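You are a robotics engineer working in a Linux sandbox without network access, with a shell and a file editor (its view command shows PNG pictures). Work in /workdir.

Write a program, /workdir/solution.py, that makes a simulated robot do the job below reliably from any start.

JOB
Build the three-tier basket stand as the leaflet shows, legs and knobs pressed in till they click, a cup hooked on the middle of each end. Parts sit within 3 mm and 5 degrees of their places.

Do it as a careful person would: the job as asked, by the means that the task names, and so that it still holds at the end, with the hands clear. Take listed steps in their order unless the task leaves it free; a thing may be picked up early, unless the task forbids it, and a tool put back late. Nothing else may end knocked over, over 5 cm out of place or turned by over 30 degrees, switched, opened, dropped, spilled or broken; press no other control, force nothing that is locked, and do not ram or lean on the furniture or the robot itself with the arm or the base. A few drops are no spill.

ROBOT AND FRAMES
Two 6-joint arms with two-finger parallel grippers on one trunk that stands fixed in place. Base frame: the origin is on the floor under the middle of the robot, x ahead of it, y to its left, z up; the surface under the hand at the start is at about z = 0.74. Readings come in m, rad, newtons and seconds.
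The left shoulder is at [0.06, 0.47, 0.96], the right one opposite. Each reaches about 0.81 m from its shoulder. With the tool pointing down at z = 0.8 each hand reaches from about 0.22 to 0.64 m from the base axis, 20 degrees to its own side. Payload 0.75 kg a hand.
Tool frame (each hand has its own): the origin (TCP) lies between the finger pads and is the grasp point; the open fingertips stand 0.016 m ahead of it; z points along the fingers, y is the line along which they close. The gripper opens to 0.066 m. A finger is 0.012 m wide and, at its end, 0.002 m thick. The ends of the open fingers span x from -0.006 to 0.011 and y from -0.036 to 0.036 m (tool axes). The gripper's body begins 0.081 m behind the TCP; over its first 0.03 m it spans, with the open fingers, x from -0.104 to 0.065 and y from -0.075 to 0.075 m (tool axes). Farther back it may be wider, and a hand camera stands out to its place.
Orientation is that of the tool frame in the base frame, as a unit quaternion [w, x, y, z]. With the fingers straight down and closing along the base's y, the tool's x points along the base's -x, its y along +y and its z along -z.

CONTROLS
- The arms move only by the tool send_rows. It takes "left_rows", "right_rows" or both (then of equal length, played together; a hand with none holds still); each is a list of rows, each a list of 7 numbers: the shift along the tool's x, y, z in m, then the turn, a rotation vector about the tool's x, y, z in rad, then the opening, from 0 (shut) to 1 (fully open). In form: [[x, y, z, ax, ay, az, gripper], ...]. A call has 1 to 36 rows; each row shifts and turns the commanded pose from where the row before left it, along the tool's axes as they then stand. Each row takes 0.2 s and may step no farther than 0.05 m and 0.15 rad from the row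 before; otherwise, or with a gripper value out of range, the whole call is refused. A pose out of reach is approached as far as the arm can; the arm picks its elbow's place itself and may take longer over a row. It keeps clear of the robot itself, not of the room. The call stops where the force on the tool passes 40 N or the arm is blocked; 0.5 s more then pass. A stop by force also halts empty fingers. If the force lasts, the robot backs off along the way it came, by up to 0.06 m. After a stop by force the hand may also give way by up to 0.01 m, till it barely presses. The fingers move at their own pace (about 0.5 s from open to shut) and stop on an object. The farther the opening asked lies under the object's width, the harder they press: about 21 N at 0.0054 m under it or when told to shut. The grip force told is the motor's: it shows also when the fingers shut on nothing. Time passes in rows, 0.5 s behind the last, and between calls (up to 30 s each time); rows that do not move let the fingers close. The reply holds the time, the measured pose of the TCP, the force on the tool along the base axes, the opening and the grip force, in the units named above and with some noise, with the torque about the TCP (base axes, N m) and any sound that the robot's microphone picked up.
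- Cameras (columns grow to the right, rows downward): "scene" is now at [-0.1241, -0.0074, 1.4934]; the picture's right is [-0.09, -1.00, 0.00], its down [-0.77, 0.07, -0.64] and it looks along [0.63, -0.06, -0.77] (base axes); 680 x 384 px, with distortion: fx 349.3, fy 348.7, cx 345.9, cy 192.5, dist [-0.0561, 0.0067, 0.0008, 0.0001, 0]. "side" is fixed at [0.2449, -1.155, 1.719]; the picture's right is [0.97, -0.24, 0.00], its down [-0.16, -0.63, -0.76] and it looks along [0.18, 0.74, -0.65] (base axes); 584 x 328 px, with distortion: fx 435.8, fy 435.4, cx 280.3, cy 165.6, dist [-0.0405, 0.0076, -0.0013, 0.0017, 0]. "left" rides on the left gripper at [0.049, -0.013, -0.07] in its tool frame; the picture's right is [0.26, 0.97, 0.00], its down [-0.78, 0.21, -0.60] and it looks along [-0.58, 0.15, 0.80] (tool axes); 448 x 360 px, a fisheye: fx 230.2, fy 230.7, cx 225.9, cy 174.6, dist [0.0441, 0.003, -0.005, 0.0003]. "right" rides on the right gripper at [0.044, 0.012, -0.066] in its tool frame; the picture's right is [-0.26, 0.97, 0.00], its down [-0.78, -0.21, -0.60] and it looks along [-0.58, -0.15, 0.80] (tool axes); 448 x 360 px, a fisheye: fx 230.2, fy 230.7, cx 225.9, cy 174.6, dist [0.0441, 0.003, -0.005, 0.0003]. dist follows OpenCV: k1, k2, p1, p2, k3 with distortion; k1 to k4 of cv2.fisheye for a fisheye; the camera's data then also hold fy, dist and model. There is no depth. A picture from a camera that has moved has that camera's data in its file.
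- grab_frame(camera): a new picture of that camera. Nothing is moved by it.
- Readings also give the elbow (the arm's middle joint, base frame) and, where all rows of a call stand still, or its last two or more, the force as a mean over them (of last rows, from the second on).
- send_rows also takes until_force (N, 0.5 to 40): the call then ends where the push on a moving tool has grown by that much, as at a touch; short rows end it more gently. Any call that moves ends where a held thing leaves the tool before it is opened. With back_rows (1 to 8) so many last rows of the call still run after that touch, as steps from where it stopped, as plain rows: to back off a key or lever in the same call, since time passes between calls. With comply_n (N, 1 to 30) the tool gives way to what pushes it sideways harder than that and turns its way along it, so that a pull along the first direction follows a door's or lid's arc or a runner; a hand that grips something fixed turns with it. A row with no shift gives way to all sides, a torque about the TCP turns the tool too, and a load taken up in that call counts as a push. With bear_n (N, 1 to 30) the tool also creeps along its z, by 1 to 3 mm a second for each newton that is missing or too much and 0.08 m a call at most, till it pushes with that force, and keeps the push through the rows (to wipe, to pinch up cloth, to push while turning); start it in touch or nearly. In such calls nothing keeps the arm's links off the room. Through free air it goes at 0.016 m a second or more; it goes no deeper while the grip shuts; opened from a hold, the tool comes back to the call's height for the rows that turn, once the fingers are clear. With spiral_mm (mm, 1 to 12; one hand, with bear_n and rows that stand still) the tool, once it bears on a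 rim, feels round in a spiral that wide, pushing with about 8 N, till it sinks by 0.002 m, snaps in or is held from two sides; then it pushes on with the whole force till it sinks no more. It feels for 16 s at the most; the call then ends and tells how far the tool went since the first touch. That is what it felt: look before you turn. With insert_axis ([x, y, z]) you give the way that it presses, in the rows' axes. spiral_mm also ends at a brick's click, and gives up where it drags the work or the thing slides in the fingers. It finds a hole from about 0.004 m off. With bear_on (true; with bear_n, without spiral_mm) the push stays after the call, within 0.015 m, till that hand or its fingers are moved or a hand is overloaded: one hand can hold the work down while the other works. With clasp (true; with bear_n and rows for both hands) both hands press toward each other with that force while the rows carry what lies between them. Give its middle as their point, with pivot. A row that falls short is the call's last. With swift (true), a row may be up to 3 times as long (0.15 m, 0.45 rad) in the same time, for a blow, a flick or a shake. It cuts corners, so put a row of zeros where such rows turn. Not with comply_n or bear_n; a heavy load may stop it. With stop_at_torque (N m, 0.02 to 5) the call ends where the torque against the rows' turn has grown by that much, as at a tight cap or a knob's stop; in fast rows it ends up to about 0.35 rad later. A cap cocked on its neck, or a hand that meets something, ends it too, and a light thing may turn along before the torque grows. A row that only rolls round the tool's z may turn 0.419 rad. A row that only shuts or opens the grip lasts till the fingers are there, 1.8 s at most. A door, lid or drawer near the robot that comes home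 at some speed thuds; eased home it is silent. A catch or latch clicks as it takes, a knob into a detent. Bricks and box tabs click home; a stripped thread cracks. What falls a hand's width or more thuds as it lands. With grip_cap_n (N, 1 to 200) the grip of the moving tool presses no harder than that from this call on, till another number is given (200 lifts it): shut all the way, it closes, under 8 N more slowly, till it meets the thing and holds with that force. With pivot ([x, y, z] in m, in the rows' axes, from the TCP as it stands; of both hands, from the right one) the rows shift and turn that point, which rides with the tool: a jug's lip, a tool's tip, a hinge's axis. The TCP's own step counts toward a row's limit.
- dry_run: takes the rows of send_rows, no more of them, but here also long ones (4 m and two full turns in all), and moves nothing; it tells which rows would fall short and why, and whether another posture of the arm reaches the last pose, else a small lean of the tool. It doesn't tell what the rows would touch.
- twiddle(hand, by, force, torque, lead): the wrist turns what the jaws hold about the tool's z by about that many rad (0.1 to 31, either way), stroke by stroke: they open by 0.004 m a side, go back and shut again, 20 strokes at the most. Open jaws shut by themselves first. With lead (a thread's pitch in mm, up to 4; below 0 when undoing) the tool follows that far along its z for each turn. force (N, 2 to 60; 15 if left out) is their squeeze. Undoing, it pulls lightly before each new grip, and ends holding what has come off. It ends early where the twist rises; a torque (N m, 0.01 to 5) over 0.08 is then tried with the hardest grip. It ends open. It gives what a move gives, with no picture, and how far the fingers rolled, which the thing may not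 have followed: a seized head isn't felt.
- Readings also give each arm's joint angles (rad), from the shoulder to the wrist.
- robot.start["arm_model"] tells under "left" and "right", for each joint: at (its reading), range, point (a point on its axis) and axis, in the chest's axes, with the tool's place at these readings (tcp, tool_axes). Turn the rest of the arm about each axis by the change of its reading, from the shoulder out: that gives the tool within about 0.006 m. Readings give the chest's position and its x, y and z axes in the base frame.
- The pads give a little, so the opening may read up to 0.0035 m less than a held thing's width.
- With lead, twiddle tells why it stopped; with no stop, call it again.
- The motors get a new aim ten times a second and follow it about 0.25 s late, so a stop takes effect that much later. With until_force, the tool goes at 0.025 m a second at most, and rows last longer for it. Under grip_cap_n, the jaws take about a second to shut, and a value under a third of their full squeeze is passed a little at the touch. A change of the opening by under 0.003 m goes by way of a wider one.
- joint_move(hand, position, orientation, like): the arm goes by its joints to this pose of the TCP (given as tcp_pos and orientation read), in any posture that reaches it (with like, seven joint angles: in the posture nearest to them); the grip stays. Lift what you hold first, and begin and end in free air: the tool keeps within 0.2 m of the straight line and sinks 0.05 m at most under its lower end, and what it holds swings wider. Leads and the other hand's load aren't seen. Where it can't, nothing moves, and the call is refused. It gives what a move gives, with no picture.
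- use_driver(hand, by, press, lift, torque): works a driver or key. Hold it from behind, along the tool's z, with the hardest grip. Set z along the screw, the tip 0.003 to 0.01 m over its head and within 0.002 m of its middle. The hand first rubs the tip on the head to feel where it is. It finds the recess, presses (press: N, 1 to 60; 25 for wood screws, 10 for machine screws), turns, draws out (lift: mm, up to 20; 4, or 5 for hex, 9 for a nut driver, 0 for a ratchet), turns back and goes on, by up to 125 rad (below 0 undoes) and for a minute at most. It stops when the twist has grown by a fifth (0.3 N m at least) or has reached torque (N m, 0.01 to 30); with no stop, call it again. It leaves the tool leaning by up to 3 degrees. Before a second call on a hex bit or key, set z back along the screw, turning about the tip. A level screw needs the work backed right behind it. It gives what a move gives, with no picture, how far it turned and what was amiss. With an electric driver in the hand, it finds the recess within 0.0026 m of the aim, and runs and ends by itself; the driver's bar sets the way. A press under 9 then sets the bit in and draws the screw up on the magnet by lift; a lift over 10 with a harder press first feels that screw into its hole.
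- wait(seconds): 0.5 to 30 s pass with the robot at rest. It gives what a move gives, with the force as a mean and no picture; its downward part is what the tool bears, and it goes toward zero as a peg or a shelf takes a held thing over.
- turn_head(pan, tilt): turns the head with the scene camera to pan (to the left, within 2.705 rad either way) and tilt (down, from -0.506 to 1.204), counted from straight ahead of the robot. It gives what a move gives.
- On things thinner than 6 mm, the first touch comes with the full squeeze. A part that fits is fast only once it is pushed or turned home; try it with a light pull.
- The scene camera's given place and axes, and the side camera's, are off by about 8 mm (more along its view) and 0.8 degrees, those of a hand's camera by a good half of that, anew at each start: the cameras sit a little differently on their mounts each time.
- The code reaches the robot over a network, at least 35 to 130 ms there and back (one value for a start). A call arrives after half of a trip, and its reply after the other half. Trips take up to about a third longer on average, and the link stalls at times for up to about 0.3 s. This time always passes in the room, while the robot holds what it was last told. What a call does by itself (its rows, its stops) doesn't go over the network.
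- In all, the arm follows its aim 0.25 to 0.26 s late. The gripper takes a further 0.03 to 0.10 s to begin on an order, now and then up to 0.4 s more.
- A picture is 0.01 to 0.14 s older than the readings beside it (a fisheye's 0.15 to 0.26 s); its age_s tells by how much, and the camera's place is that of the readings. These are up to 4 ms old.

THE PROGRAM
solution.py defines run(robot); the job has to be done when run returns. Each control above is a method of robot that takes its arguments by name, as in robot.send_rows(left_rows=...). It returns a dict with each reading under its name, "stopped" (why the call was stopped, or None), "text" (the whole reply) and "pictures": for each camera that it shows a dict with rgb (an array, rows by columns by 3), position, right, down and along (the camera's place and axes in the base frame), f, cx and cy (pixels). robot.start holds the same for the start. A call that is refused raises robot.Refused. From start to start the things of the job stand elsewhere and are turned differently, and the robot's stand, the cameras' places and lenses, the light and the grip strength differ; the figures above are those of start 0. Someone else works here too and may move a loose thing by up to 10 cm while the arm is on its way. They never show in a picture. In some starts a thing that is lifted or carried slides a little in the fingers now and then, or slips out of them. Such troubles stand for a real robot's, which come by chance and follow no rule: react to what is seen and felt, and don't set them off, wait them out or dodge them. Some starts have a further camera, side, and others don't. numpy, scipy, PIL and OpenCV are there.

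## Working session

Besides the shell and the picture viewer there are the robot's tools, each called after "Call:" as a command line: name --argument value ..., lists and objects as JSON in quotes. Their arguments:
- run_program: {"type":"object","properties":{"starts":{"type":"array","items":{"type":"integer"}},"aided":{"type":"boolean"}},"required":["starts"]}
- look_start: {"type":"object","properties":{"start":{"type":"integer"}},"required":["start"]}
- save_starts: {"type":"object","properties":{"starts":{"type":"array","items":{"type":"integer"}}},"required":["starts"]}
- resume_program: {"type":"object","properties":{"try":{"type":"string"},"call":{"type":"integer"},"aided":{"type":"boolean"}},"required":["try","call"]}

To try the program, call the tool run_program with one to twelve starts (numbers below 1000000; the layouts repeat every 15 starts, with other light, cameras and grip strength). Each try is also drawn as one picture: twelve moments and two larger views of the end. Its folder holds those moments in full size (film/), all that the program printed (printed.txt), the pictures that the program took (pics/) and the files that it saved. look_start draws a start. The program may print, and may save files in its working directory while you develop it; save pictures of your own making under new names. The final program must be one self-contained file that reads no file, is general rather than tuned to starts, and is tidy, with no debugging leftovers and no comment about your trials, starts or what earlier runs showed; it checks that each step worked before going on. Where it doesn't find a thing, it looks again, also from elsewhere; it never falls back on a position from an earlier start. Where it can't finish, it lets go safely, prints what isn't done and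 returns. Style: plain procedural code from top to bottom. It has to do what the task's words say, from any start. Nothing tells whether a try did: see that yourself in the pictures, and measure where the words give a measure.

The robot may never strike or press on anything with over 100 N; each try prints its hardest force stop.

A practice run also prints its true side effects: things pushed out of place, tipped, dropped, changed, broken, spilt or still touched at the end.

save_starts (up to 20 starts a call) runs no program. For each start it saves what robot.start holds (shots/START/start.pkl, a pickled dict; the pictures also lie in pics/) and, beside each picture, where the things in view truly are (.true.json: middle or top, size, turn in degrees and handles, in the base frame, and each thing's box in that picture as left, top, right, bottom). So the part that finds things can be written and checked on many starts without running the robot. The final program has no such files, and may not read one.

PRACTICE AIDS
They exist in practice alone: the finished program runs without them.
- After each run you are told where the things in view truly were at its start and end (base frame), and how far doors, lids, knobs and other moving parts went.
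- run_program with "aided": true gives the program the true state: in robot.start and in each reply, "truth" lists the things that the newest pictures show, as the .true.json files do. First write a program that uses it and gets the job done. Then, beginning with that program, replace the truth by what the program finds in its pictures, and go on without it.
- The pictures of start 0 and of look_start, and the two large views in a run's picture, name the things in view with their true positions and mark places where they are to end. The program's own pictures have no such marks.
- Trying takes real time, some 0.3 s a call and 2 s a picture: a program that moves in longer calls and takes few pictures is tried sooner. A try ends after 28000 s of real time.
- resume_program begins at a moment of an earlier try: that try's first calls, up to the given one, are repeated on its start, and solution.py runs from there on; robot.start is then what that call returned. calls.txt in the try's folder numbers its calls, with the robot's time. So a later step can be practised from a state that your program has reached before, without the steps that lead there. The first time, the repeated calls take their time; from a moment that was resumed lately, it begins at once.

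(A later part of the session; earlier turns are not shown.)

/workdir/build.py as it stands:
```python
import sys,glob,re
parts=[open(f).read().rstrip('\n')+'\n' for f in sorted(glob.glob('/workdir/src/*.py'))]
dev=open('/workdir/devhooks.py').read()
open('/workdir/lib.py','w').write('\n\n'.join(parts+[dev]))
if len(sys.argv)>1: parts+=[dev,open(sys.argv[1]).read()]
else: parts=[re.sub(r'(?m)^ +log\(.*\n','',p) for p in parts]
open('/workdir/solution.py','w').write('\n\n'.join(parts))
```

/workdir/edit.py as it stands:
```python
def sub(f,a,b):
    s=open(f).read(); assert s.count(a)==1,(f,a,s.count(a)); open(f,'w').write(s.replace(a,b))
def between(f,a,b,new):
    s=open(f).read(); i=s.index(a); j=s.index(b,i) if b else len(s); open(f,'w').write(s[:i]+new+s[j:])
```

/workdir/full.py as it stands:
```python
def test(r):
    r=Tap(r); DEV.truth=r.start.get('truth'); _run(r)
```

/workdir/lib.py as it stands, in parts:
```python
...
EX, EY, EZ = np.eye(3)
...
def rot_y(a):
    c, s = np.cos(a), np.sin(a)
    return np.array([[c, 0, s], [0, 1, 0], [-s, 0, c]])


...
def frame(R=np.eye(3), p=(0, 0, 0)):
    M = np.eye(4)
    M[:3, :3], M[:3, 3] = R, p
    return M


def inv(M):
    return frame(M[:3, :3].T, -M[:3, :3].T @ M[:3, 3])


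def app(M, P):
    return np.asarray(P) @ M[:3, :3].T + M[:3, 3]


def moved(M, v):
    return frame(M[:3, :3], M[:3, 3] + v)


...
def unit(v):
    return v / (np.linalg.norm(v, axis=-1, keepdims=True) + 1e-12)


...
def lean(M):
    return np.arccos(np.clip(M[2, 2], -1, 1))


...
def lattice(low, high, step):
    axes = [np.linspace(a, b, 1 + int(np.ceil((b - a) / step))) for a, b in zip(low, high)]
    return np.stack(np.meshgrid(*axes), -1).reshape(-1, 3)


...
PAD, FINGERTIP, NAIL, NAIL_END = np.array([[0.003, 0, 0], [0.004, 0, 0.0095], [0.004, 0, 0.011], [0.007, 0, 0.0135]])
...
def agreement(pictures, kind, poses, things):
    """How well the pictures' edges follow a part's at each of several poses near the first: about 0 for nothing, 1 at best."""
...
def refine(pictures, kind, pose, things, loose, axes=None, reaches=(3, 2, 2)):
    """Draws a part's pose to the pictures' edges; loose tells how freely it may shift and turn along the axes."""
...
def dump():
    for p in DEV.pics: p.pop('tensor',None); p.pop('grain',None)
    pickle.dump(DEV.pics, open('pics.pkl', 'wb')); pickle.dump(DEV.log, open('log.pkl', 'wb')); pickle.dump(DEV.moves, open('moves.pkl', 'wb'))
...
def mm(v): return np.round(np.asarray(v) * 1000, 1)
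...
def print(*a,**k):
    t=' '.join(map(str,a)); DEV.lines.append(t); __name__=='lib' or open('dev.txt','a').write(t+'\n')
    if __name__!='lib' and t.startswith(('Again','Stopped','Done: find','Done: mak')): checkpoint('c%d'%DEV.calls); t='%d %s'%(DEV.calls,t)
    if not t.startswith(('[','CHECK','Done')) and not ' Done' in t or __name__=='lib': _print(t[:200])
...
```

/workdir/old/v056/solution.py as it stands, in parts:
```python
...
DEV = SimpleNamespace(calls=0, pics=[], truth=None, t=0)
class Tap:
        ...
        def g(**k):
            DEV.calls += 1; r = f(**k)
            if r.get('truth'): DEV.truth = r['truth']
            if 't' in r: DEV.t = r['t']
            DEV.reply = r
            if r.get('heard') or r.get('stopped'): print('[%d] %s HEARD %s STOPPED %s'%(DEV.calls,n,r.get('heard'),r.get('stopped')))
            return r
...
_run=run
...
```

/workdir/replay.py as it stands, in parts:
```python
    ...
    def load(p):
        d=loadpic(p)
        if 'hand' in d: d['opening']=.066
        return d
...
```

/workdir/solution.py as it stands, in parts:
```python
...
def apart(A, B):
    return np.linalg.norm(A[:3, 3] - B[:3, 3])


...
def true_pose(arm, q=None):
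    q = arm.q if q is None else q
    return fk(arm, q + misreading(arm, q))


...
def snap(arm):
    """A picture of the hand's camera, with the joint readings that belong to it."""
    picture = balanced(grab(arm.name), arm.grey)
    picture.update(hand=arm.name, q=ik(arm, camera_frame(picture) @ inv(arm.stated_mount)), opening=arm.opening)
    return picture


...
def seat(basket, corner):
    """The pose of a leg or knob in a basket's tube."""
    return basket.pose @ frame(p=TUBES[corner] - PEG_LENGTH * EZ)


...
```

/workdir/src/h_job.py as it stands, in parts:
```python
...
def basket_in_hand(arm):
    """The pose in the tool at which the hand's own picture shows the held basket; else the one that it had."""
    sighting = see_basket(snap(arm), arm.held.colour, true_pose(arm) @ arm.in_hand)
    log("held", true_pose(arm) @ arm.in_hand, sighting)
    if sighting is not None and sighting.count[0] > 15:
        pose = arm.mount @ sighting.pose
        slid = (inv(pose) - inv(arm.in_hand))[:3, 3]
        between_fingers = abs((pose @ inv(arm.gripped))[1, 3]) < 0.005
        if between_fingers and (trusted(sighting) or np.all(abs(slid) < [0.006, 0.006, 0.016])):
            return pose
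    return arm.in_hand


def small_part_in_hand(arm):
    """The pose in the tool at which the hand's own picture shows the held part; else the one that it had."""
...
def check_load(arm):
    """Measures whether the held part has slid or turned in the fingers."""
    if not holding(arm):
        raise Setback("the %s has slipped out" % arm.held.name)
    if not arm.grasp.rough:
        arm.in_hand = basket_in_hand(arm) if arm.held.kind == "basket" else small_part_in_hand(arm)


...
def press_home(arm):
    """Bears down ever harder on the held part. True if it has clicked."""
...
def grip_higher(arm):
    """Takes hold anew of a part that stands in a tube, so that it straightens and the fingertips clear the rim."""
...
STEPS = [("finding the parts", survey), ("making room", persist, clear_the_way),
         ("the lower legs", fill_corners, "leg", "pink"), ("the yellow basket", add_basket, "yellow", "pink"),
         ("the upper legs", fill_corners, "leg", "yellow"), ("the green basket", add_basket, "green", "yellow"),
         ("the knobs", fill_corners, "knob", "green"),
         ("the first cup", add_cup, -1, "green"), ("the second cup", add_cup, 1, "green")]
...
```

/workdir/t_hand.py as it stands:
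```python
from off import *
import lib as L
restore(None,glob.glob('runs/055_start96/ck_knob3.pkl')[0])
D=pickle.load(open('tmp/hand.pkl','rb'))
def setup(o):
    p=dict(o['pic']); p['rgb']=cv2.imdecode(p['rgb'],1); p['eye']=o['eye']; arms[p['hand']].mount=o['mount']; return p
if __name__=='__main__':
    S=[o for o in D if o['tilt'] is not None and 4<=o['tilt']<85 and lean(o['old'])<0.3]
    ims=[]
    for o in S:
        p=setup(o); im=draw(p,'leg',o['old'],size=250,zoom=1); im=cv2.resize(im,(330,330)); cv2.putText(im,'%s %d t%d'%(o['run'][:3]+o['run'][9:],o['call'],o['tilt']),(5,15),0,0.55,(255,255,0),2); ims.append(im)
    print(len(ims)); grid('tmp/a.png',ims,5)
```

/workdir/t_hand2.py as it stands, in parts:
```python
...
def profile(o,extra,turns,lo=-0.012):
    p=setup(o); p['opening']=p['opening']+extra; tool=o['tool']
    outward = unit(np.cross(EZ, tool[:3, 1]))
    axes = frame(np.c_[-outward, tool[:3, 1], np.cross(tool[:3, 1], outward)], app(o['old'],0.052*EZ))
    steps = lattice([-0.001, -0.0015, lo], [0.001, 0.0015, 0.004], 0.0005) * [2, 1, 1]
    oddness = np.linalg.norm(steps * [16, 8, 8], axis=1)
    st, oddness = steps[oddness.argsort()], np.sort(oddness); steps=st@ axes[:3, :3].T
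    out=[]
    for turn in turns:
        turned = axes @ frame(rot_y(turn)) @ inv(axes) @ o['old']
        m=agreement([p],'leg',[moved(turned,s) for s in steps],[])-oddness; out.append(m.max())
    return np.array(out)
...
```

```bash
cd /workdir && cat > t_hand6.py <<'E'
from t_hand import *
import multiprocessing as mp
A=[o for o in D if o['tilt'] is not None and o['run'][:3]>='032']+pickle.load(open('tmp/hand154.pkl','rb'))
def measure(o,new):
    picture=setup(o); tool=o['tool']; kind='leg'
    if new: picture['opening']=0.02
    outward = unit(np.cross(EZ, tool[:3, 1]))
    at=NAIL if np.linalg.norm(app(inv(tool)@o['old'],0.052*EZ)-NAIL)<0.004 else PAD
    axes = frame(np.c_[-outward, tool[:3, 1], np.cross(tool[:3, 1], outward)], app(tool,at))
    steps, found = lattice([-0.001, -0.0015, -0.012], [0.001, 0.0015, 0.004], 0.0005) * [2, 1, 1], []
    oddness = np.linalg.norm(steps * [16, 8, 8], axis=1)
    steps, oddness = steps[oddness.argsort()] @ axes[:3, :3].T, np.sort(oddness)
    for turn in np.arange(-20,21)*0.04 if new else np.arange(-4, 5) * 0.08:
        turned = axes @ frame(rot_y(turn)) @ inv(axes) @ o['old']
        merits = agreement([picture], kind, [moved(turned, step) for step in steps], []) - oddness - (min(0.8*abs(turn),0.11) if new else 0.11 * (turn != 0))
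        found.append((merits.max(), turn, moved(turned, steps[merits.argmax()])))
    _, turn, pose = max(found, key=lambda f: f[0])
    pose = refine([picture], kind, pose, [], [0.0002, 0.001, 0.001, 0.002, 0.02 if abs(turn)>(0.05 if new else 0) else 0.002, 0.005], axes)
    score = agreement([picture], kind, [pose], [])[0]
    return turn,score,np.degrees(lean(pose)),pose
def both(k): o=A[k]; return o['run'],o['call'],o['tilt'],measure(o,0),measure(o,1)
if __name__=='__main__':
    with mp.Pool(2) as P: R=P.map(both,range(len(A)),8)
    pickle.dump(R,open('tmp/B.pkl','wb'))
    for r in R:
        if max(abs(r[3][2]-r[2]),abs(r[4][2]-r[2]))>3 or r[4][1]<0.42: print(r[:3],'old %.2f %.2f %.0f'%r[3][:3],'| new %.2f %.2f %.0f'%r[4][:3],'foot diff',mm((r[4][3]-r[3][3])[:3,3]))
    for j in (3,4):
        e=np.array([abs(r[j][2]-r[2]) for r in R if r[2]<=9]); print(len(e),'median %.2f'%np.median(e),[(e>x).sum() for x in (2,3,4,6)])
    d=np.array([(r[4][3]-r[3][3])[:3,3] for r in R if r[2]<=3]); print('foot diff',np.percentile(np.linalg.norm(d[:,:2],axis=1),[50,90,99])*1000,np.percentile(d[:,2],[1,10,50,90,99])*1000)
E
time OMP_NUM_THREADS=1 OPENBLAS_NUM_THREADS=1 python3 t_hand6.py
```

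```text
('032_start15', 350, 1) old 0.00 0.52 1 | new -0.08 0.57 5 foot diff [ 3.2 -1.1 -1.7]
('032_start24', 139, 2) old 0.00 0.41 0 | new -0.08 0.54 5 foot diff [ 3.9 -3.2  1.4]
('034_start31', 89, 2) old 0.00 0.52 0 | new -0.08 0.61 6 foot diff [4.4 1.1 2. ]
('040_start41', 112, 2) old -0.16 0.47 8 | new -0.08 0.54 5 foot diff [-1.8 -2.3 -0.8]
('040_start41', 116, 7) old 0.00 0.50 9 | new -0.08 0.63 4 foot diff [ 2.   1.2 -0.4]
('040_start42', 116, 4) old 0.00 0.54 1 | new 0.00 0.58 1 foot diff [ 0.7  0.8 -1.1]
('040_start42', 120, 4) old 0.00 0.63 0 | new 0.00 0.67 0 foot diff [ 0.8  0.1 -0.7]
('040_start42', 156, 1) old 0.08 0.65 4 | new 0.08 0.60 5 foot diff [-1.6 -0.9  4.8]
('040_start48', 327, 2) old 0.00 0.51 0 | new -0.08 0.57 6 foot diff [3.7 2.2 0.4]
('040_start50', 155, 1) old 0.16 0.42 8 | new 0.04 0.42 1 foot diff [ 5.   4.1 -6.6]
('040_start50', 175, 56) old 0.00 0.10 9 | new 0.00 0.15 9 foot diff [-1.1  0.1  2.2]
('040_start50', 190, 57) old 0.00 0.15 10 | new 0.00 0.11 10 foot diff [-2.7  0.4  6.3]
('041_start47', 51, 86) old 0.00 0.71 91 | new 0.00 0.71 91 foot diff [-0.  -0.   0.1]
('041_start47', 55, 7) old 0.00 0.50 0 | new -0.16 0.58 8 foot diff [ 5.8 -1.6 -0.5]
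('056_start104', 352, 0) old 0.00 0.54 0 | new 0.08 0.58 4 foot diff [-3.6 -1.6 -1.9]
('056_start106', 238, 1) old 0.24 0.43 13 | new 0.24 0.41 13 foot diff [ 1.3 -0.5  2.6]
('056_start106', 260, 17) old 0.00 0.48 13 | new 0.00 0.39 13 foot diff [2.4 1.8 0.1]
('056_start106', 280, 14) old 0.00 0.46 0 | new 0.00 0.45 0 foot diff [-0.1  0.  -0.1]
('056_start106', 303, 39) old -0.32 0.29 18 | new -0.68 0.41 39 foot diff [11.6  6.5 -5.4]
('056_start106', 326, 80) old 0.00 0.21 19 | new 0.04 0.24 22 foot diff [-4.2  1.3  1.2]
('056_start107', 197, 2) old 0.16 0.54 9 | new 0.12 0.46 8 foot diff [-0.1 -0.1  0.5]
('056_start107', 217, 21) old 0.00 0.38 7 | new 0.00 0.38 7 foot diff [-0.3  0.9  0.3]
('056_start107', 242, 22) old -0.32 0.48 17 | new -0.48 0.53 26 foot diff [ 3.5 -4.3 -3.4]
('056_start107', 264, 2) old -0.24 0.64 4 | new -0.04 0.49 15 foot diff [-4.5  5.7  9.5]
('056_start107', 311, 125) old 0.00 0.20 1 | new 0.00 0.30 2 foot diff [0.4 0.4 1.5]
('056_start107', 469, 1) old 0.00 0.21 1 | new 0.00 0.21 0 foot diff [-0.4  0.5  1.3]
('056_start108', 348, 7) old -0.08 0.53 0 | new -0.08 0.56 1 foot diff [ 0.3 -0.1 -0.2]
('067_start154', 266, 8) old 0.00 0.48 0 | new -0.08 0.58 5 foot diff [ 2.4  1.8 -0.2]
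('067_start154', 270, 8) old 0.00 0.48 0 | new -0.12 0.61 7 foot diff [ 7.2 -6.2  0.4]
745 median 0.39 [np.int64(16), np.int64(11), np.int64(8), np.int64(8)]
745 median 0.37 [np.int64(20), np.int64(14), np.int64(7), np.int64(3)]
foot diff [0.1 1.1 3.6] [-1.3 -0.4  0.   0.5  2.3]
real	4m16.733s
user	8m11.905s
sys	0m8.185s
```

```bash
cd /workdir && sed -n 38,68p src/h_job.py; sed -n 325,378p src/h_job.py; grep -n "small_part_in_hand" src/*.py; grep -n "CHECKPOINT basket2\|CHECKPOINT basket3\|CHECKPOINT leg4" runs/055_start9[3-8]/dev.txt
```

```text
def small_part_in_hand(arm):
    """The pose in the tool at which the hand's own picture shows the held part; else the one that it had."""
    picture, kind, tool = snap(arm), arm.held.kind, true_pose(arm)
    outward = unit(np.cross(EZ, tool[:3, 1]))
    axes = frame(np.c_[-outward, tool[:3, 1], np.cross(tool[:3, 1], outward)], app(tool, arm.grasp.at))
    steps, found = lattice([-0.001, -0.0015, -0.012], [0.001, 0.0015, 0.004], 0.0005) * [2, 1, 1], []
    oddness = np.linalg.norm(steps * [16, 8, 8], axis=1)
    steps, oddness = steps[oddness.argsort()] @ axes[:3, :3].T, np.sort(oddness)
    for turn in [0] if kind == "knob" else np.arange(-4, 5) * 0.08:
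        turned = axes @ frame(rot_y(turn)) @ inv(axes) @ tool @ arm.gripped
        merits = agreement([picture], kind, [moved(turned, step) for step in steps], []) - oddness - 0.11 * (turn != 0)
        found.append((merits.max(), turn, moved(turned, steps[merits.argmax()])))
    _, turn, pose = max(found, key=lambda f: f[0])
    pose = refine([picture], kind, pose, [], [0.0002, 0.001, 0.001, 0.002, 0.02 if turn else 0.002, 0.005], axes)
    score = agreement([picture], kind, [pose], [])[0]
    log("load", arm.held, [picture], pose, score, tool @ arm.gripped)
    return inv(tool) @ pose if score > 0.3 else arm.in_hand


def check_load(arm):
    """Measures whether the held part has slid or turned in the fingers."""
    if not holding(arm):
        raise Setback("the %s has slipped out" % arm.held.name)
    if not arm.grasp.rough:
        arm.in_hand = basket_in_hand(arm) if arm.held.kind == "basket" else small_part_in_hand(arm)


def let_go(arm, pose, force=0):
    """Opens the hand round a part that has come to that pose, still bearing down with the force, and draws the hand back."""
# ---------------------------------------------------------------- fitting a part

def press_home(arm):
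    """Bears down ever harder on the held part. True if it has clicked."""
    q = arm.q
    for force in (4, 8, 12):
        if "snap" not in heard:
            press(arm, q, force)
            log("press", arm, true_pose(arm, q) @ arm.in_hand)
    if "snap" not in heard:
        relax(arm)
    return "snap" in heard


def grip_higher(arm):
    """Takes hold anew of a part that stands in a tube, so that it straightens and the fingertips clear the rim."""
    pose = true_pose(arm) @ arm.in_hand
    set_grip(arm, arm.opening + 0.008)
    slide(arm, moved(true_pose(arm), 0.003 * EZ), free=False)
    set_grip(arm, 0)
    arm.in_hand = arm.gripped = inv(true_pose(arm)) @ pose
    log("regrip", arm.opening)
    if not holding(arm):
        slide(arm, backed(true_pose(arm), 0.05))
        raise Setback("the %s has slipped out" % arm.held.name)


def press_in(arm, basket, corner):
    """Presses the held leg or knob into a basket's tube till it clicks."""
    part = arm.held
    if "snap" not in heard:
        locate_basket(arm, basket, app(basket.pose, TUBES[corner] * 0.5))
        travel(arm, moved(pose_to_set(arm, seat(basket, corner)), 0.028 * EZ))
        check_load(arm)
        goal = pose_to_set(arm, seat(basket, corner))
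        line_up(arm, moved(goal, 0.015 * EZ), EZ, arm.in_hand[:3, 3])
        entered = sink(arm, moved(goal, 0.002 * EZ), 3)
        log("enter", arm, seat(basket, corner))
        if not entered:
            relax(arm)
        elif not press_home(arm):
            grip_higher(arm)
            press_home(arm)
        if "snap" not in heard:
            slide(arm, moved(true_pose(arm), 0.014 * EZ))
            if "snap" not in heard:
                raise Setback("the %s %s" % (part.name, "didn't click" if entered else "missed its hole"))
            advance(arm, goal)
    leave_clicked(arm, seat(basket, corner))
    log("done", arm, part)


def highest_tube(pose, place):
    """How far the highest of a basket's tubes is above its place."""
src/h_job.py:40:def small_part_in_hand(arm):
src/h_job.py:64:        arm.in_hand = basket_in_hand(arm) if arm.held.kind == "basket" else small_part_in_hand(arm)
runs/055_start93/dev.txt:119:CHECKPOINT leg4 call 206 t 342.6 cpu 55
runs/055_start93/dev.txt:145:CHECKPOINT basket2 call 242 t 401.2 cpu 59
runs/055_start93/dev.txt:267:CHECKPOINT basket3 call 388 t 624.1 cpu 71
runs/055_start94/dev.txt:105:CHECKPOINT leg4 call 188 t 300.6 cpu 54
runs/055_start94/dev.txt:132:CHECKPOINT basket2 call 223 t 355.1 cpu 58
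runs/055_start94/dev.txt:256:CHECKPOINT basket3 call 370 t 580.6 cpu 70
runs/055_start95/dev.txt:103:CHECKPOINT leg4 call 189 t 328.5 cpu 51
runs/055_start95/dev.txt:131:CHECKPOINT basket2 call 226 t 394.8 cpu 56
runs/055_start95/dev.txt:253:CHECKPOINT basket3 call 373 t 631.6 cpu 68
runs/055_start96/dev.txt:105:CHECKPOINT leg4 call 187 t 319.5 cpu 47
runs/055_start96/dev.txt:131:CHECKPOINT basket2 call 222 t 380.5 cpu 51
runs/055_start96/dev.txt:251:CHECKPOINT basket3 call 366 t 606.0 cpu 63
runs/055_start97/dev.txt:105:CHECKPOINT leg4 call 189 t 318.7 cpu 54
runs/055_start97/dev.txt:130:CHECKPOINT basket2 call 223 t 379.5 cpu 58
runs/055_start97/dev.txt:251:CHECKPOINT basket3 call 371 t 609.1 cpu 70
runs/055_start98/dev.txt:104:CHECKPOINT leg4 call 187 t 308.2 cpu 52
runs/055_start98/dev.txt:135:CHECKPOINT basket2 call 226 t 372.5 cpu 56
runs/055_start98/dev.txt:259:CHECKPOINT basket3 call 390 t 634.1 cpu 73
```

```bash
cd /workdir && cat > tmp/e1.py <<'E'
from edit import *
f='src/h_job.py'
sub(f,'''shows the held basket; else the one that it had."""''','''shows the held basket, or None."""''')
sub(f,'''            return pose
    return arm.in_hand
''','''            return pose
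    return None
''')
sub(f,'''shows the held part; else the one that it had."""
    picture, kind, tool = snap(arm), arm.held.kind, true_pose(arm)
''','''shows the held part, or None."""
    picture, kind, tool = snap(arm), arm.held.kind, true_pose(arm)
    if kind == "leg":
        picture["opening"] = arm.grasp.width + 0.004
''')
sub(f,"np.arange(-4, 5) * 0.08:","np.arange(-9, 10) * 0.08:")
sub(f,"    return inv(tool) @ pose if score > 0.3 else arm.in_hand\n","    return inv(tool) @ pose if score > 0.3 else None\n")
sub(f,'''    """Measures whether the held part has slid or turned in the fingers."""
''','''    """Measures whether the held part has slid or turned in the fingers. False if the hand's picture doesn't show that."""
''')
sub(f,'''    if not arm.grasp.rough:
        arm.in_hand = basket_in_hand(arm) if arm.held.kind == "basket" else small_part_in_hand(arm)
''','''    pose = None if arm.grasp.rough else basket_in_hand(arm) if arm.held.kind == "basket" else small_part_in_hand(arm)
    if pose is not None:
        arm.in_hand = pose
    return pose is not None
''')
sub(f,'''        elif not press_home(arm):
            grip_higher(arm)
            press_home(arm)
''','''        elif not press_home(arm):
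            entered = check_load(arm) and apart(true_pose(arm) @ arm.in_hand, seat(basket, corner)) < 0.01
            if entered:
                grip_higher(arm)
                press_home(arm)
''')
E
PYTHONPATH=. python3 tmp/e1.py && python3 build.py full.py && cp old/v067/solution.py solution.py && diff old/v067/src/h_job.py src/h_job.py | head -70
sed -i 's/np.arange(-20,21)\*0.04 if new/np.arange(-9,10)*0.08 if new/; s/(min(0.8\*abs(turn),0.11) if new else 0.11 \* (turn != 0))/0.11*(turn!=0)/' t_hand6.py; time OMP_NUM_THREADS=1 OPENBLAS_NUM_THREADS=1 python3 t_hand6.py
```

```text
28c28
<     """The pose in the tool at which the hand's own picture shows the held basket; else the one that it had."""
---
>     """The pose in the tool at which the hand's own picture shows the held basket, or None."""
37c37
<     return arm.in_hand
---
>     return None
41c41
<     """The pose in the tool at which the hand's own picture shows the held part; else the one that it had."""
---
>     """The pose in the tool at which the hand's own picture shows the held part, or None."""
42a43,44
>     if kind == "leg":
>         picture["opening"] = arm.grasp.width + 0.004
48c50
<     for turn in [0] if kind == "knob" else np.arange(-4, 5) * 0.08:
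---
>     for turn in [0] if kind == "knob" else np.arange(-9, 10) * 0.08:
56c58
<     return inv(tool) @ pose if score > 0.3 else arm.in_hand
---
>     return inv(tool) @ pose if score > 0.3 else None
60c62
<     """Measures whether the held part has slid or turned in the fingers."""
---
>     """Measures whether the held part has slid or turned in the fingers. False if the hand's picture doesn't show that."""
63,64c65,68
<     if not arm.grasp.rough:
<         arm.in_hand = basket_in_hand(arm) if arm.held.kind == "basket" else small_part_in_hand(arm)
---
>     pose = None if arm.grasp.rough else basket_in_hand(arm) if arm.held.kind == "basket" else small_part_in_hand(arm)
>     if pose is not None:
>         arm.in_hand = pose
>     return pose is not None
366,367c370,373
<             grip_higher(arm)
<             press_home(arm)
---
>             entered = check_load(arm) and apart(true_pose(arm) @ arm.in_hand, seat(basket, corner)) < 0.01
>             if entered:
>                 grip_higher(arm)
>                 press_home(arm)
('040_start41', 112, 2) old -0.16 0.47 8 | new 0.00 0.44 1 foot diff [-5.6 -6.7 -1. ]
('040_start42', 116, 4) old 0.00 0.54 1 | new 0.00 0.58 1 foot diff [ 0.7  0.8 -1.1]
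('040_start42', 120, 4) old 0.00 0.63 0 | new 0.00 0.67 0 foot diff [ 0.8  0.1 -0.7]
('040_start42', 156, 1) old 0.08 0.65 4 | new 0.08 0.60 5 foot diff [-1.6 -0.9  4.8]
('040_start50', 155, 1) old 0.16 0.42 8 | new 0.16 0.46 8 foot diff [ 0.4  0.3 -3.6]
('040_start50', 175, 56) old 0.00 0.10 9 | new 0.00 0.15 9 foot diff [-1.1  0.1  2.2]
('040_start50', 190, 57) old 0.00 0.15 10 | new 0.00 0.11 10 foot diff [-2.7  0.4  6.3]
('041_start47', 51, 86) old 0.00 0.71 91 | new 0.00 0.71 91 foot diff [-0.  -0.   0.1]
('041_start47', 55, 7) old 0.00 0.50 0 | new -0.16 0.58 8 foot diff [ 5.8 -1.6 -0.5]
('056_start104', 352, 0) old 0.00 0.54 0 | new 0.24 0.57 13 foot diff [-9.5 -5.1  7.8]
('056_start106', 238, 1) old 0.24 0.43 13 | new 0.24 0.41 13 foot diff [ 1.3 -0.5  2.6]
('056_start106', 260, 17) old 0.00 0.48 13 | new 0.00 0.39 13 foot diff [2.4 1.8 0.1]
('056_start106', 280, 14) old 0.00 0.46 0 | new 0.00 0.45 0 foot diff [-0.1  0.  -0.1]
('056_start106', 303, 39) old -0.32 0.29 18 | new -0.64 0.40 36 foot diff [ 9.9  5.5 -4.6]
('056_start106', 326, 80) old 0.00 0.21 19 | new 0.00 0.16 19 foot diff [-1.8  2.9 -3.3]
('056_start107', 197, 2) old 0.16 0.54 9 | new 0.16 0.46 9 foot diff [ 0.1 -0.  -0.3]
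('056_start107', 217, 21) old 0.00 0.38 7 | new 0.00 0.38 7 foot diff [-0.3  0.9  0.3]
('056_start107', 242, 22) old -0.32 0.48 17 | new -0.48 0.53 26 foot diff [ 3.5 -4.3 -3.4]
('056_start107', 264, 2) old -0.24 0.64 4 | new 0.00 0.45 17 foot diff [-5.2  6.3  9.3]
('056_start107', 311, 125) old 0.00 0.20 1 | new 0.00 0.30 2 foot diff [0.4 0.4 1.5]
('056_start107', 469, 1) old 0.00 0.21 1 | new 0.00 0.21 0 foot diff [-0.4  0.5  1.3]
('056_start108', 348, 7) old -0.08 0.53 0 | new -0.08 0.56 1 foot diff [ 0.3 -0.1 -0.2]
('067_start154', 266, 8) old 0.00 0.48 0 | new 0.00 0.50 0 foot diff [ 0.1 -0.2 -0.1]
('067_start154', 270, 8) old 0.00 0.48 0 | new -0.16 0.61 9 foot diff [ 7.2 -6.6  0.6]
745 median 0.39 [np.int64(16), np.int64(11), np.int64(8), np.int64(8)]
745 median 0.39 [np.int64(15), np.int64(10), np.int64(7), np.int64(7)]
foot diff [0.1 1.  2.9] [-1.3 -0.4 -0.   0.5  2.3]
real	2m32.200s
user	4m38.436s
sys	0m8.063s
```

```bash
cd /workdir && grep -n -B22 -A14 "^\[352\] load leg" runs/056_start104/dev.txt | cut -c1-170; echo ------; grep -n -B16 -A8 "^\[238\] load leg" runs/056_start106/dev.txt | cut -c1-170
```

```text
202-[320] advance [ 0.2 -0.1  1.2] F[1. 0. 2.]
203-[321] advance [0.2 0.3 2.2] F[-0.  0.  3.]
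204-[321] enter [0.5 0.  4.2] F[-0.1  0.5  2.9] set()
205-[322] send_rows HEARD snap STOPPED None
206-[322] press [-0.9  0.2 -1.4] F[-3.5  4.2  4.6] {'snap'}
207-CHECKPOINT leg6 call 325 t 545.8 cpu 81
208-[325] done leg
209-[325] plan leg at [ 564.9 -396.3  751.5] right cost 0.25 tilt 0.4
210-[328] relocate leg 0.70 [ 0.7  0.8 -0.  -0.  -0.  -0. ]
211-[329] lineup [-1.7 -1.2 -1.1] F[-4. -0.  1.]
212-[330] lineup [ 0.3 -1.3  0.9] F[-3. -0.  1.]
213-[331] advance [-1.2  0.3 -1. ] F[-3. -0.  1.]
214-[332] advance [ 0.   0.2 -0.1] F[-4. -0.  2.]
215-[333] advance [ 0.8 -0.2 -0.4] F[-5. -0.  1.]
216-[334] advance [-0.4  0.8 -0.6] F[-4. -0.  1.]
217-[335] grip 14.6 [0.  0.2 0.2]
218-[337] load leg 0.60 [ 1.  -0.4 -0.2  0.5  0.4 -0.2] true [-0.8 -0.1 -1.5] tilt 0/0
219-[341] load leg 0.71 [ 0.9  0.1  1.1 -0.2  1.4  0.4] true [-2.1 -1.1 -1.4] tilt 0/0
220-[342] lineup [ 1.3 -0.4  0.8] F[0. 1. 2.]
221-DROP leg at [ 439. -200.  930.] call 343 opening 14.6
222-Again, since the right arm was stopped: test drop.
223-CHECKPOINT c344 call 344 t 577.7 cpu 83
224:[352] load leg 0.54 [ 5.8  0.2  8.5 -0.1 -0.2  0.5] true [ -0.5   0.1 -10.2] tilt 0/0
225-[353] lineup [-0.1  0.6  1.2] F[-3. -1.  2.]
226-[354] lineup [1.5 0.1 4.3] F[-2. -1.  6.]
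227-[355] lineup [ 0.1 -0.4 -1.8] F[1. 0. 1.]
228-[356] send_rows HEARD snap STOPPED None
229-[356] advance [ 0.7 -0.1  1.6] F[-2.  0.  8.]
230-[357] advance [ 1.  -0.2  4.3] F[-5.  0. 14.]
231-[357] enter [ 1.5  0.4 12. ] F[-4.1 -2.6 14.1] {'snap'}
232-CHECKPOINT leg7 call 360 t 600.3 cpu 86
233-[360] done leg
234-[360] plan leg at [562.9 177.8 753.3] left cost 0.16 tilt 0.5
235-[363] relocate leg 0.70 [ 0.7  0.4 -0.1  0.  -0.  -0. ]
236-[364] lineup [-0.1  0.1 -1. ] F[-4. -0.  1.]
237-[365] lineup [-0.6 -0.4 -0.1] F[-5.  0.  1.]
238-[366] advance [-0.8 -0.2 -0.5] F[-3.  0.  1.]
------
129-CHECKPOINT basket2 call 221 t 389.8 cpu 61
130-[221] done yellow basket
131-Done: the yellow basket.
132-[221] plan leg at [ 566.2 -349.4  750. ] right cost 0.30 tilt 0.5
133-[224] relocate leg 0.66 [ 0.   0.2  0.1 -0.  -0.  -0. ]
134-[225] lineup [-0.8 -1.3 -0.2] F[-1.  0.  0.]
135-[226] lineup [-1.5 -0.2 -1.1] F[-3.  0.  1.]
136-[227] lineup [ 0.  -0.2  0.5] F[ 3.  1. -2.]
137-[228] advance [ 0.7 -0.8  1.9] F[-0. -0.  1.]
138-[229] advance [0.4 0.6 1.2] F[0. 0. 1.]
139-[230] advance [-0.3 -0.7 -1.1] F[ 0. -0.  2.]
140-[231] advance [ 0.8  0.8 -0.3] F[1. 1. 1.]
141-[232] grip 14.6 [ 1.1 -0.6  2.1]
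142-DROP leg at [ 566. -351.  814.] call 233 opening 14.4
143-Again, since the right arm was stopped: test drop.
144-CHECKPOINT c234 call 234 t 413.6 cpu 62
145:[238] load leg 0.43 [ 15.8   1.3   0.4  -0.4 228.7   1.8] true [  0.4   0.7 -12.3] tilt 1/13
146-[239] lineup [-0.5  0.7 -1.3] F[4. 0. 1.]
147-[240] lineup [-0.1  0.4 -0.3] F[-4.  2. -0.]
148-[241] advance [0.2 0.3 0.2] F[1. 1. 2.]
149-[242] advance [ 0.9 -0.2  2.6] F[0. 0. 6.]
150-[243] advance [ 2.  -0.6  5.5] F[1. 0. 8.]
151-[244] stir [-1.1 -0.3 -0.7] F[-4.  2.  6.]
152-[245] advance [-0.1 -0.   2.7] F[-3.  1.  5.]
153-[246] advance [ 1.5 -0.7  5.5] F[-2.  1.  8.]
```

```bash
cd /workdir && sed -i 's/lattice(\[-0.001, -0.0015, -0.012\]/lattice([-0.001, -0.0015, -0.025 if new else -0.012]/' t_hand6.py; time OMP_NUM_THREADS=1 OPENBLAS_NUM_THREADS=1 python3 t_hand6.py
```

```text
('040_start41', 112, 2) old -0.16 0.47 8 | new 0.00 0.44 1 foot diff [-5.6 -6.7 -1. ]
('040_start42', 116, 4) old 0.00 0.54 1 | new 0.00 0.58 1 foot diff [ 0.7  0.8 -1.1]
('040_start42', 120, 4) old 0.00 0.63 0 | new 0.00 0.67 0 foot diff [ 0.8  0.1 -0.7]
('040_start42', 156, 1) old 0.08 0.65 4 | new 0.00 0.72 0 foot diff [ 4.   2.4 -9.1]
('040_start50', 155, 1) old 0.16 0.42 8 | new 0.00 0.72 1 foot diff [  7.5   5.9 -19.4]
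('040_start50', 175, 56) old 0.00 0.10 9 | new 0.00 0.15 9 foot diff [-1.1  0.1  2.2]
('040_start50', 190, 57) old 0.00 0.15 10 | new 0.00 0.11 10 foot diff [-2.7  0.4  6.3]
('041_start47', 51, 86) old 0.00 0.71 91 | new 0.00 0.71 91 foot diff [-0.  -0.   0.1]
('041_start47', 55, 7) old 0.00 0.50 0 | new -0.16 0.58 8 foot diff [ 5.8 -1.6 -0.5]
('056_start106', 238, 1) old 0.24 0.43 13 | new 0.00 0.67 0 foot diff [ 10.5   4.9 -13.1]
('056_start106', 260, 17) old 0.00 0.48 13 | new -0.08 0.59 18 foot diff [ 5.5  5.6 -6.8]
('056_start106', 280, 14) old 0.00 0.46 0 | new 0.00 0.45 0 foot diff [-0.1  0.  -0.1]
('056_start106', 303, 39) old -0.32 0.29 18 | new -0.72 0.55 41 foot diff [ 16.8   8.6 -10.3]
('056_start106', 326, 80) old 0.00 0.21 19 | new 0.00 0.16 19 foot diff [-1.8  2.9 -3.3]
('056_start107', 197, 2) old 0.16 0.54 9 | new 0.00 0.68 0 foot diff [  6.2  -6.  -11.8]
('056_start107', 217, 21) old 0.00 0.38 7 | new 0.00 0.38 7 foot diff [-0.3  0.9  0.3]
('056_start107', 242, 22) old -0.32 0.48 17 | new -0.48 0.53 26 foot diff [ 3.5 -4.3 -3.4]
('056_start107', 311, 125) old 0.00 0.20 1 | new 0.00 0.30 2 foot diff [0.4 0.4 1.5]
('056_start108', 348, 7) old -0.08 0.53 0 | new -0.08 0.56 1 foot diff [ 0.3 -0.1 -0.2]
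('067_start154', 266, 8) old 0.00 0.48 0 | new 0.00 0.50 0 foot diff [ 0.1 -0.2 -0.1]
('067_start154', 270, 8) old 0.00 0.48 0 | new -0.16 0.61 9 foot diff [ 7.2 -6.6  0.6]
745 median 0.39 [np.int64(16), np.int64(11), np.int64(8), np.int64(8)]
745 median 0.39 [np.int64(9), np.int64(4), np.int64(2), np.int64(2)]
foot diff [0.1 1.  3.4] [-6.9 -0.5 -0.   0.4  2. ]
real	3m56.870s
user	6m56.882s
sys	0m40.515s
```

```bash
cd /workdir && cat > tmp/e2.py <<'E'
from edit import *
f='src/h_job.py'
sub(f,'''    if kind == "leg":
        picture["opening"] = arm.grasp.width + 0.004
    outward''','''    slip, turns = 0.012, [0]
    if kind == "leg":
        slip, turns, picture["opening"] = 0.025, np.arange(-9, 10) * 0.08, arm.grasp.width + 0.004
    outward''')
sub(f,"lattice([-0.001, -0.0015, -0.012], [0.001","lattice([-0.001, -0.0015, -slip], [0.001")
sub(f,'''for turn in [0] if kind == "knob" else np.arange(-9, 10) * 0.08:''',"for turn in turns:")
E
PYTHONPATH=. python3 tmp/e2.py && cat > exp22.py <<'E'
def test(r):
    r=Tap(r); DEV.truth=r.start.get('truth'); g=globals()
    real_in, real_check, real_home, real_higher = press_in, check_load, press_home, grip_higher
    S=SimpleNamespace(fake=None,done=set(),place=None,n=int(abs(r.start['left_tcp_pos'][0])*1e4))
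    def fake_in(arm,basket,corner):
        key=(basket.colour,corner); S.place=seat(basket,corner); S.basket,S.corner=basket,corner
        if key not in S.done:
            S.done.add(key); S.n+=1
            if S.n%2: S.fake=(S.n//2)%4
        real_in(arm,basket,corner)
    def fake_check(arm):
        ok=real_check(arm)
        if S.fake is not None:
            tool=true_pose(arm); outward=unit(np.cross(EZ,tool[:3,1])); axes=frame(np.c_[-outward,tool[:3,1],np.cross(tool[:3,1],outward)],app(tool,arm.grasp.at))
            X=frame(rot_y([.14,-.14,.19,-.19][S.fake])) if arm.held.kind=='leg' else frame(p=[[.006,0,0],[0,.006,0],[-.006,0,0],[0,-.006,0]][S.fake])
            arm.in_hand=inv(tool)@axes@X@inv(axes)@tool@arm.in_hand; print('FAKE',arm.held.kind,S.fake,DEV.calls); S.fake=None
        return ok
    def logged_home(arm):
        ok=real_home(arm); pose=small_part_in_hand(arm)
        print('STANDS' if not ok else '[stands]',arm.held.kind,ok,None if pose is None else mm((true_pose(arm)@pose-seat(S.basket,S.corner))[:3,3]),DEV.calls)
        return ok
    def logged_higher(arm): print('REGRIP',DEV.calls); real_higher(arm)
    g.update(press_in=fake_in,check_load=fake_check,press_home=logged_home,grip_higher=logged_higher)
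    del STEPS[7:]; _run(r)
E
python3 build.py exp22.py; sed -n 40,62p src/h_job.py
```

```text
def small_part_in_hand(arm):
    """The pose in the tool at which the hand's own picture shows the held part, or None."""
    picture, kind, tool = snap(arm), arm.held.kind, true_pose(arm)
    slip, turns = 0.012, [0]
    if kind == "leg":
        slip, turns, picture["opening"] = 0.025, np.arange(-9, 10) * 0.08, arm.grasp.width + 0.004
    outward = unit(np.cross(EZ, tool[:3, 1]))
    axes = frame(np.c_[-outward, tool[:3, 1], np.cross(tool[:3, 1], outward)], app(tool, arm.grasp.at))
    steps, found = lattice([-0.001, -0.0015, -slip], [0.001, 0.0015, 0.004], 0.0005) * [2, 1, 1], []
    oddness = np.linalg.norm(steps * [16, 8, 8], axis=1)
    steps, oddness = steps[oddness.argsort()] @ axes[:3, :3].T, np.sort(oddness)
    for turn in turns:
        turned = axes @ frame(rot_y(turn)) @ inv(axes) @ tool @ arm.gripped
        merits = agreement([picture], kind, [moved(turned, step) for step in steps], []) - oddness - 0.11 * (turn != 0)
        found.append((merits.max(), turn, moved(turned, steps[merits.argmax()])))
    _, turn, pose = max(found, key=lambda f: f[0])
    pose = refine([picture], kind, pose, [], [0.0002, 0.001, 0.001, 0.002, 0.02 if turn else 0.002, 0.005], axes)
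    score = agreement([picture], kind, [pose], [])[0]
    log("load", arm.held, [picture], pose, score, tool @ arm.gripped)
    return inv(tool) @ pose if score > 0.3 else None


def check_load(arm):
```

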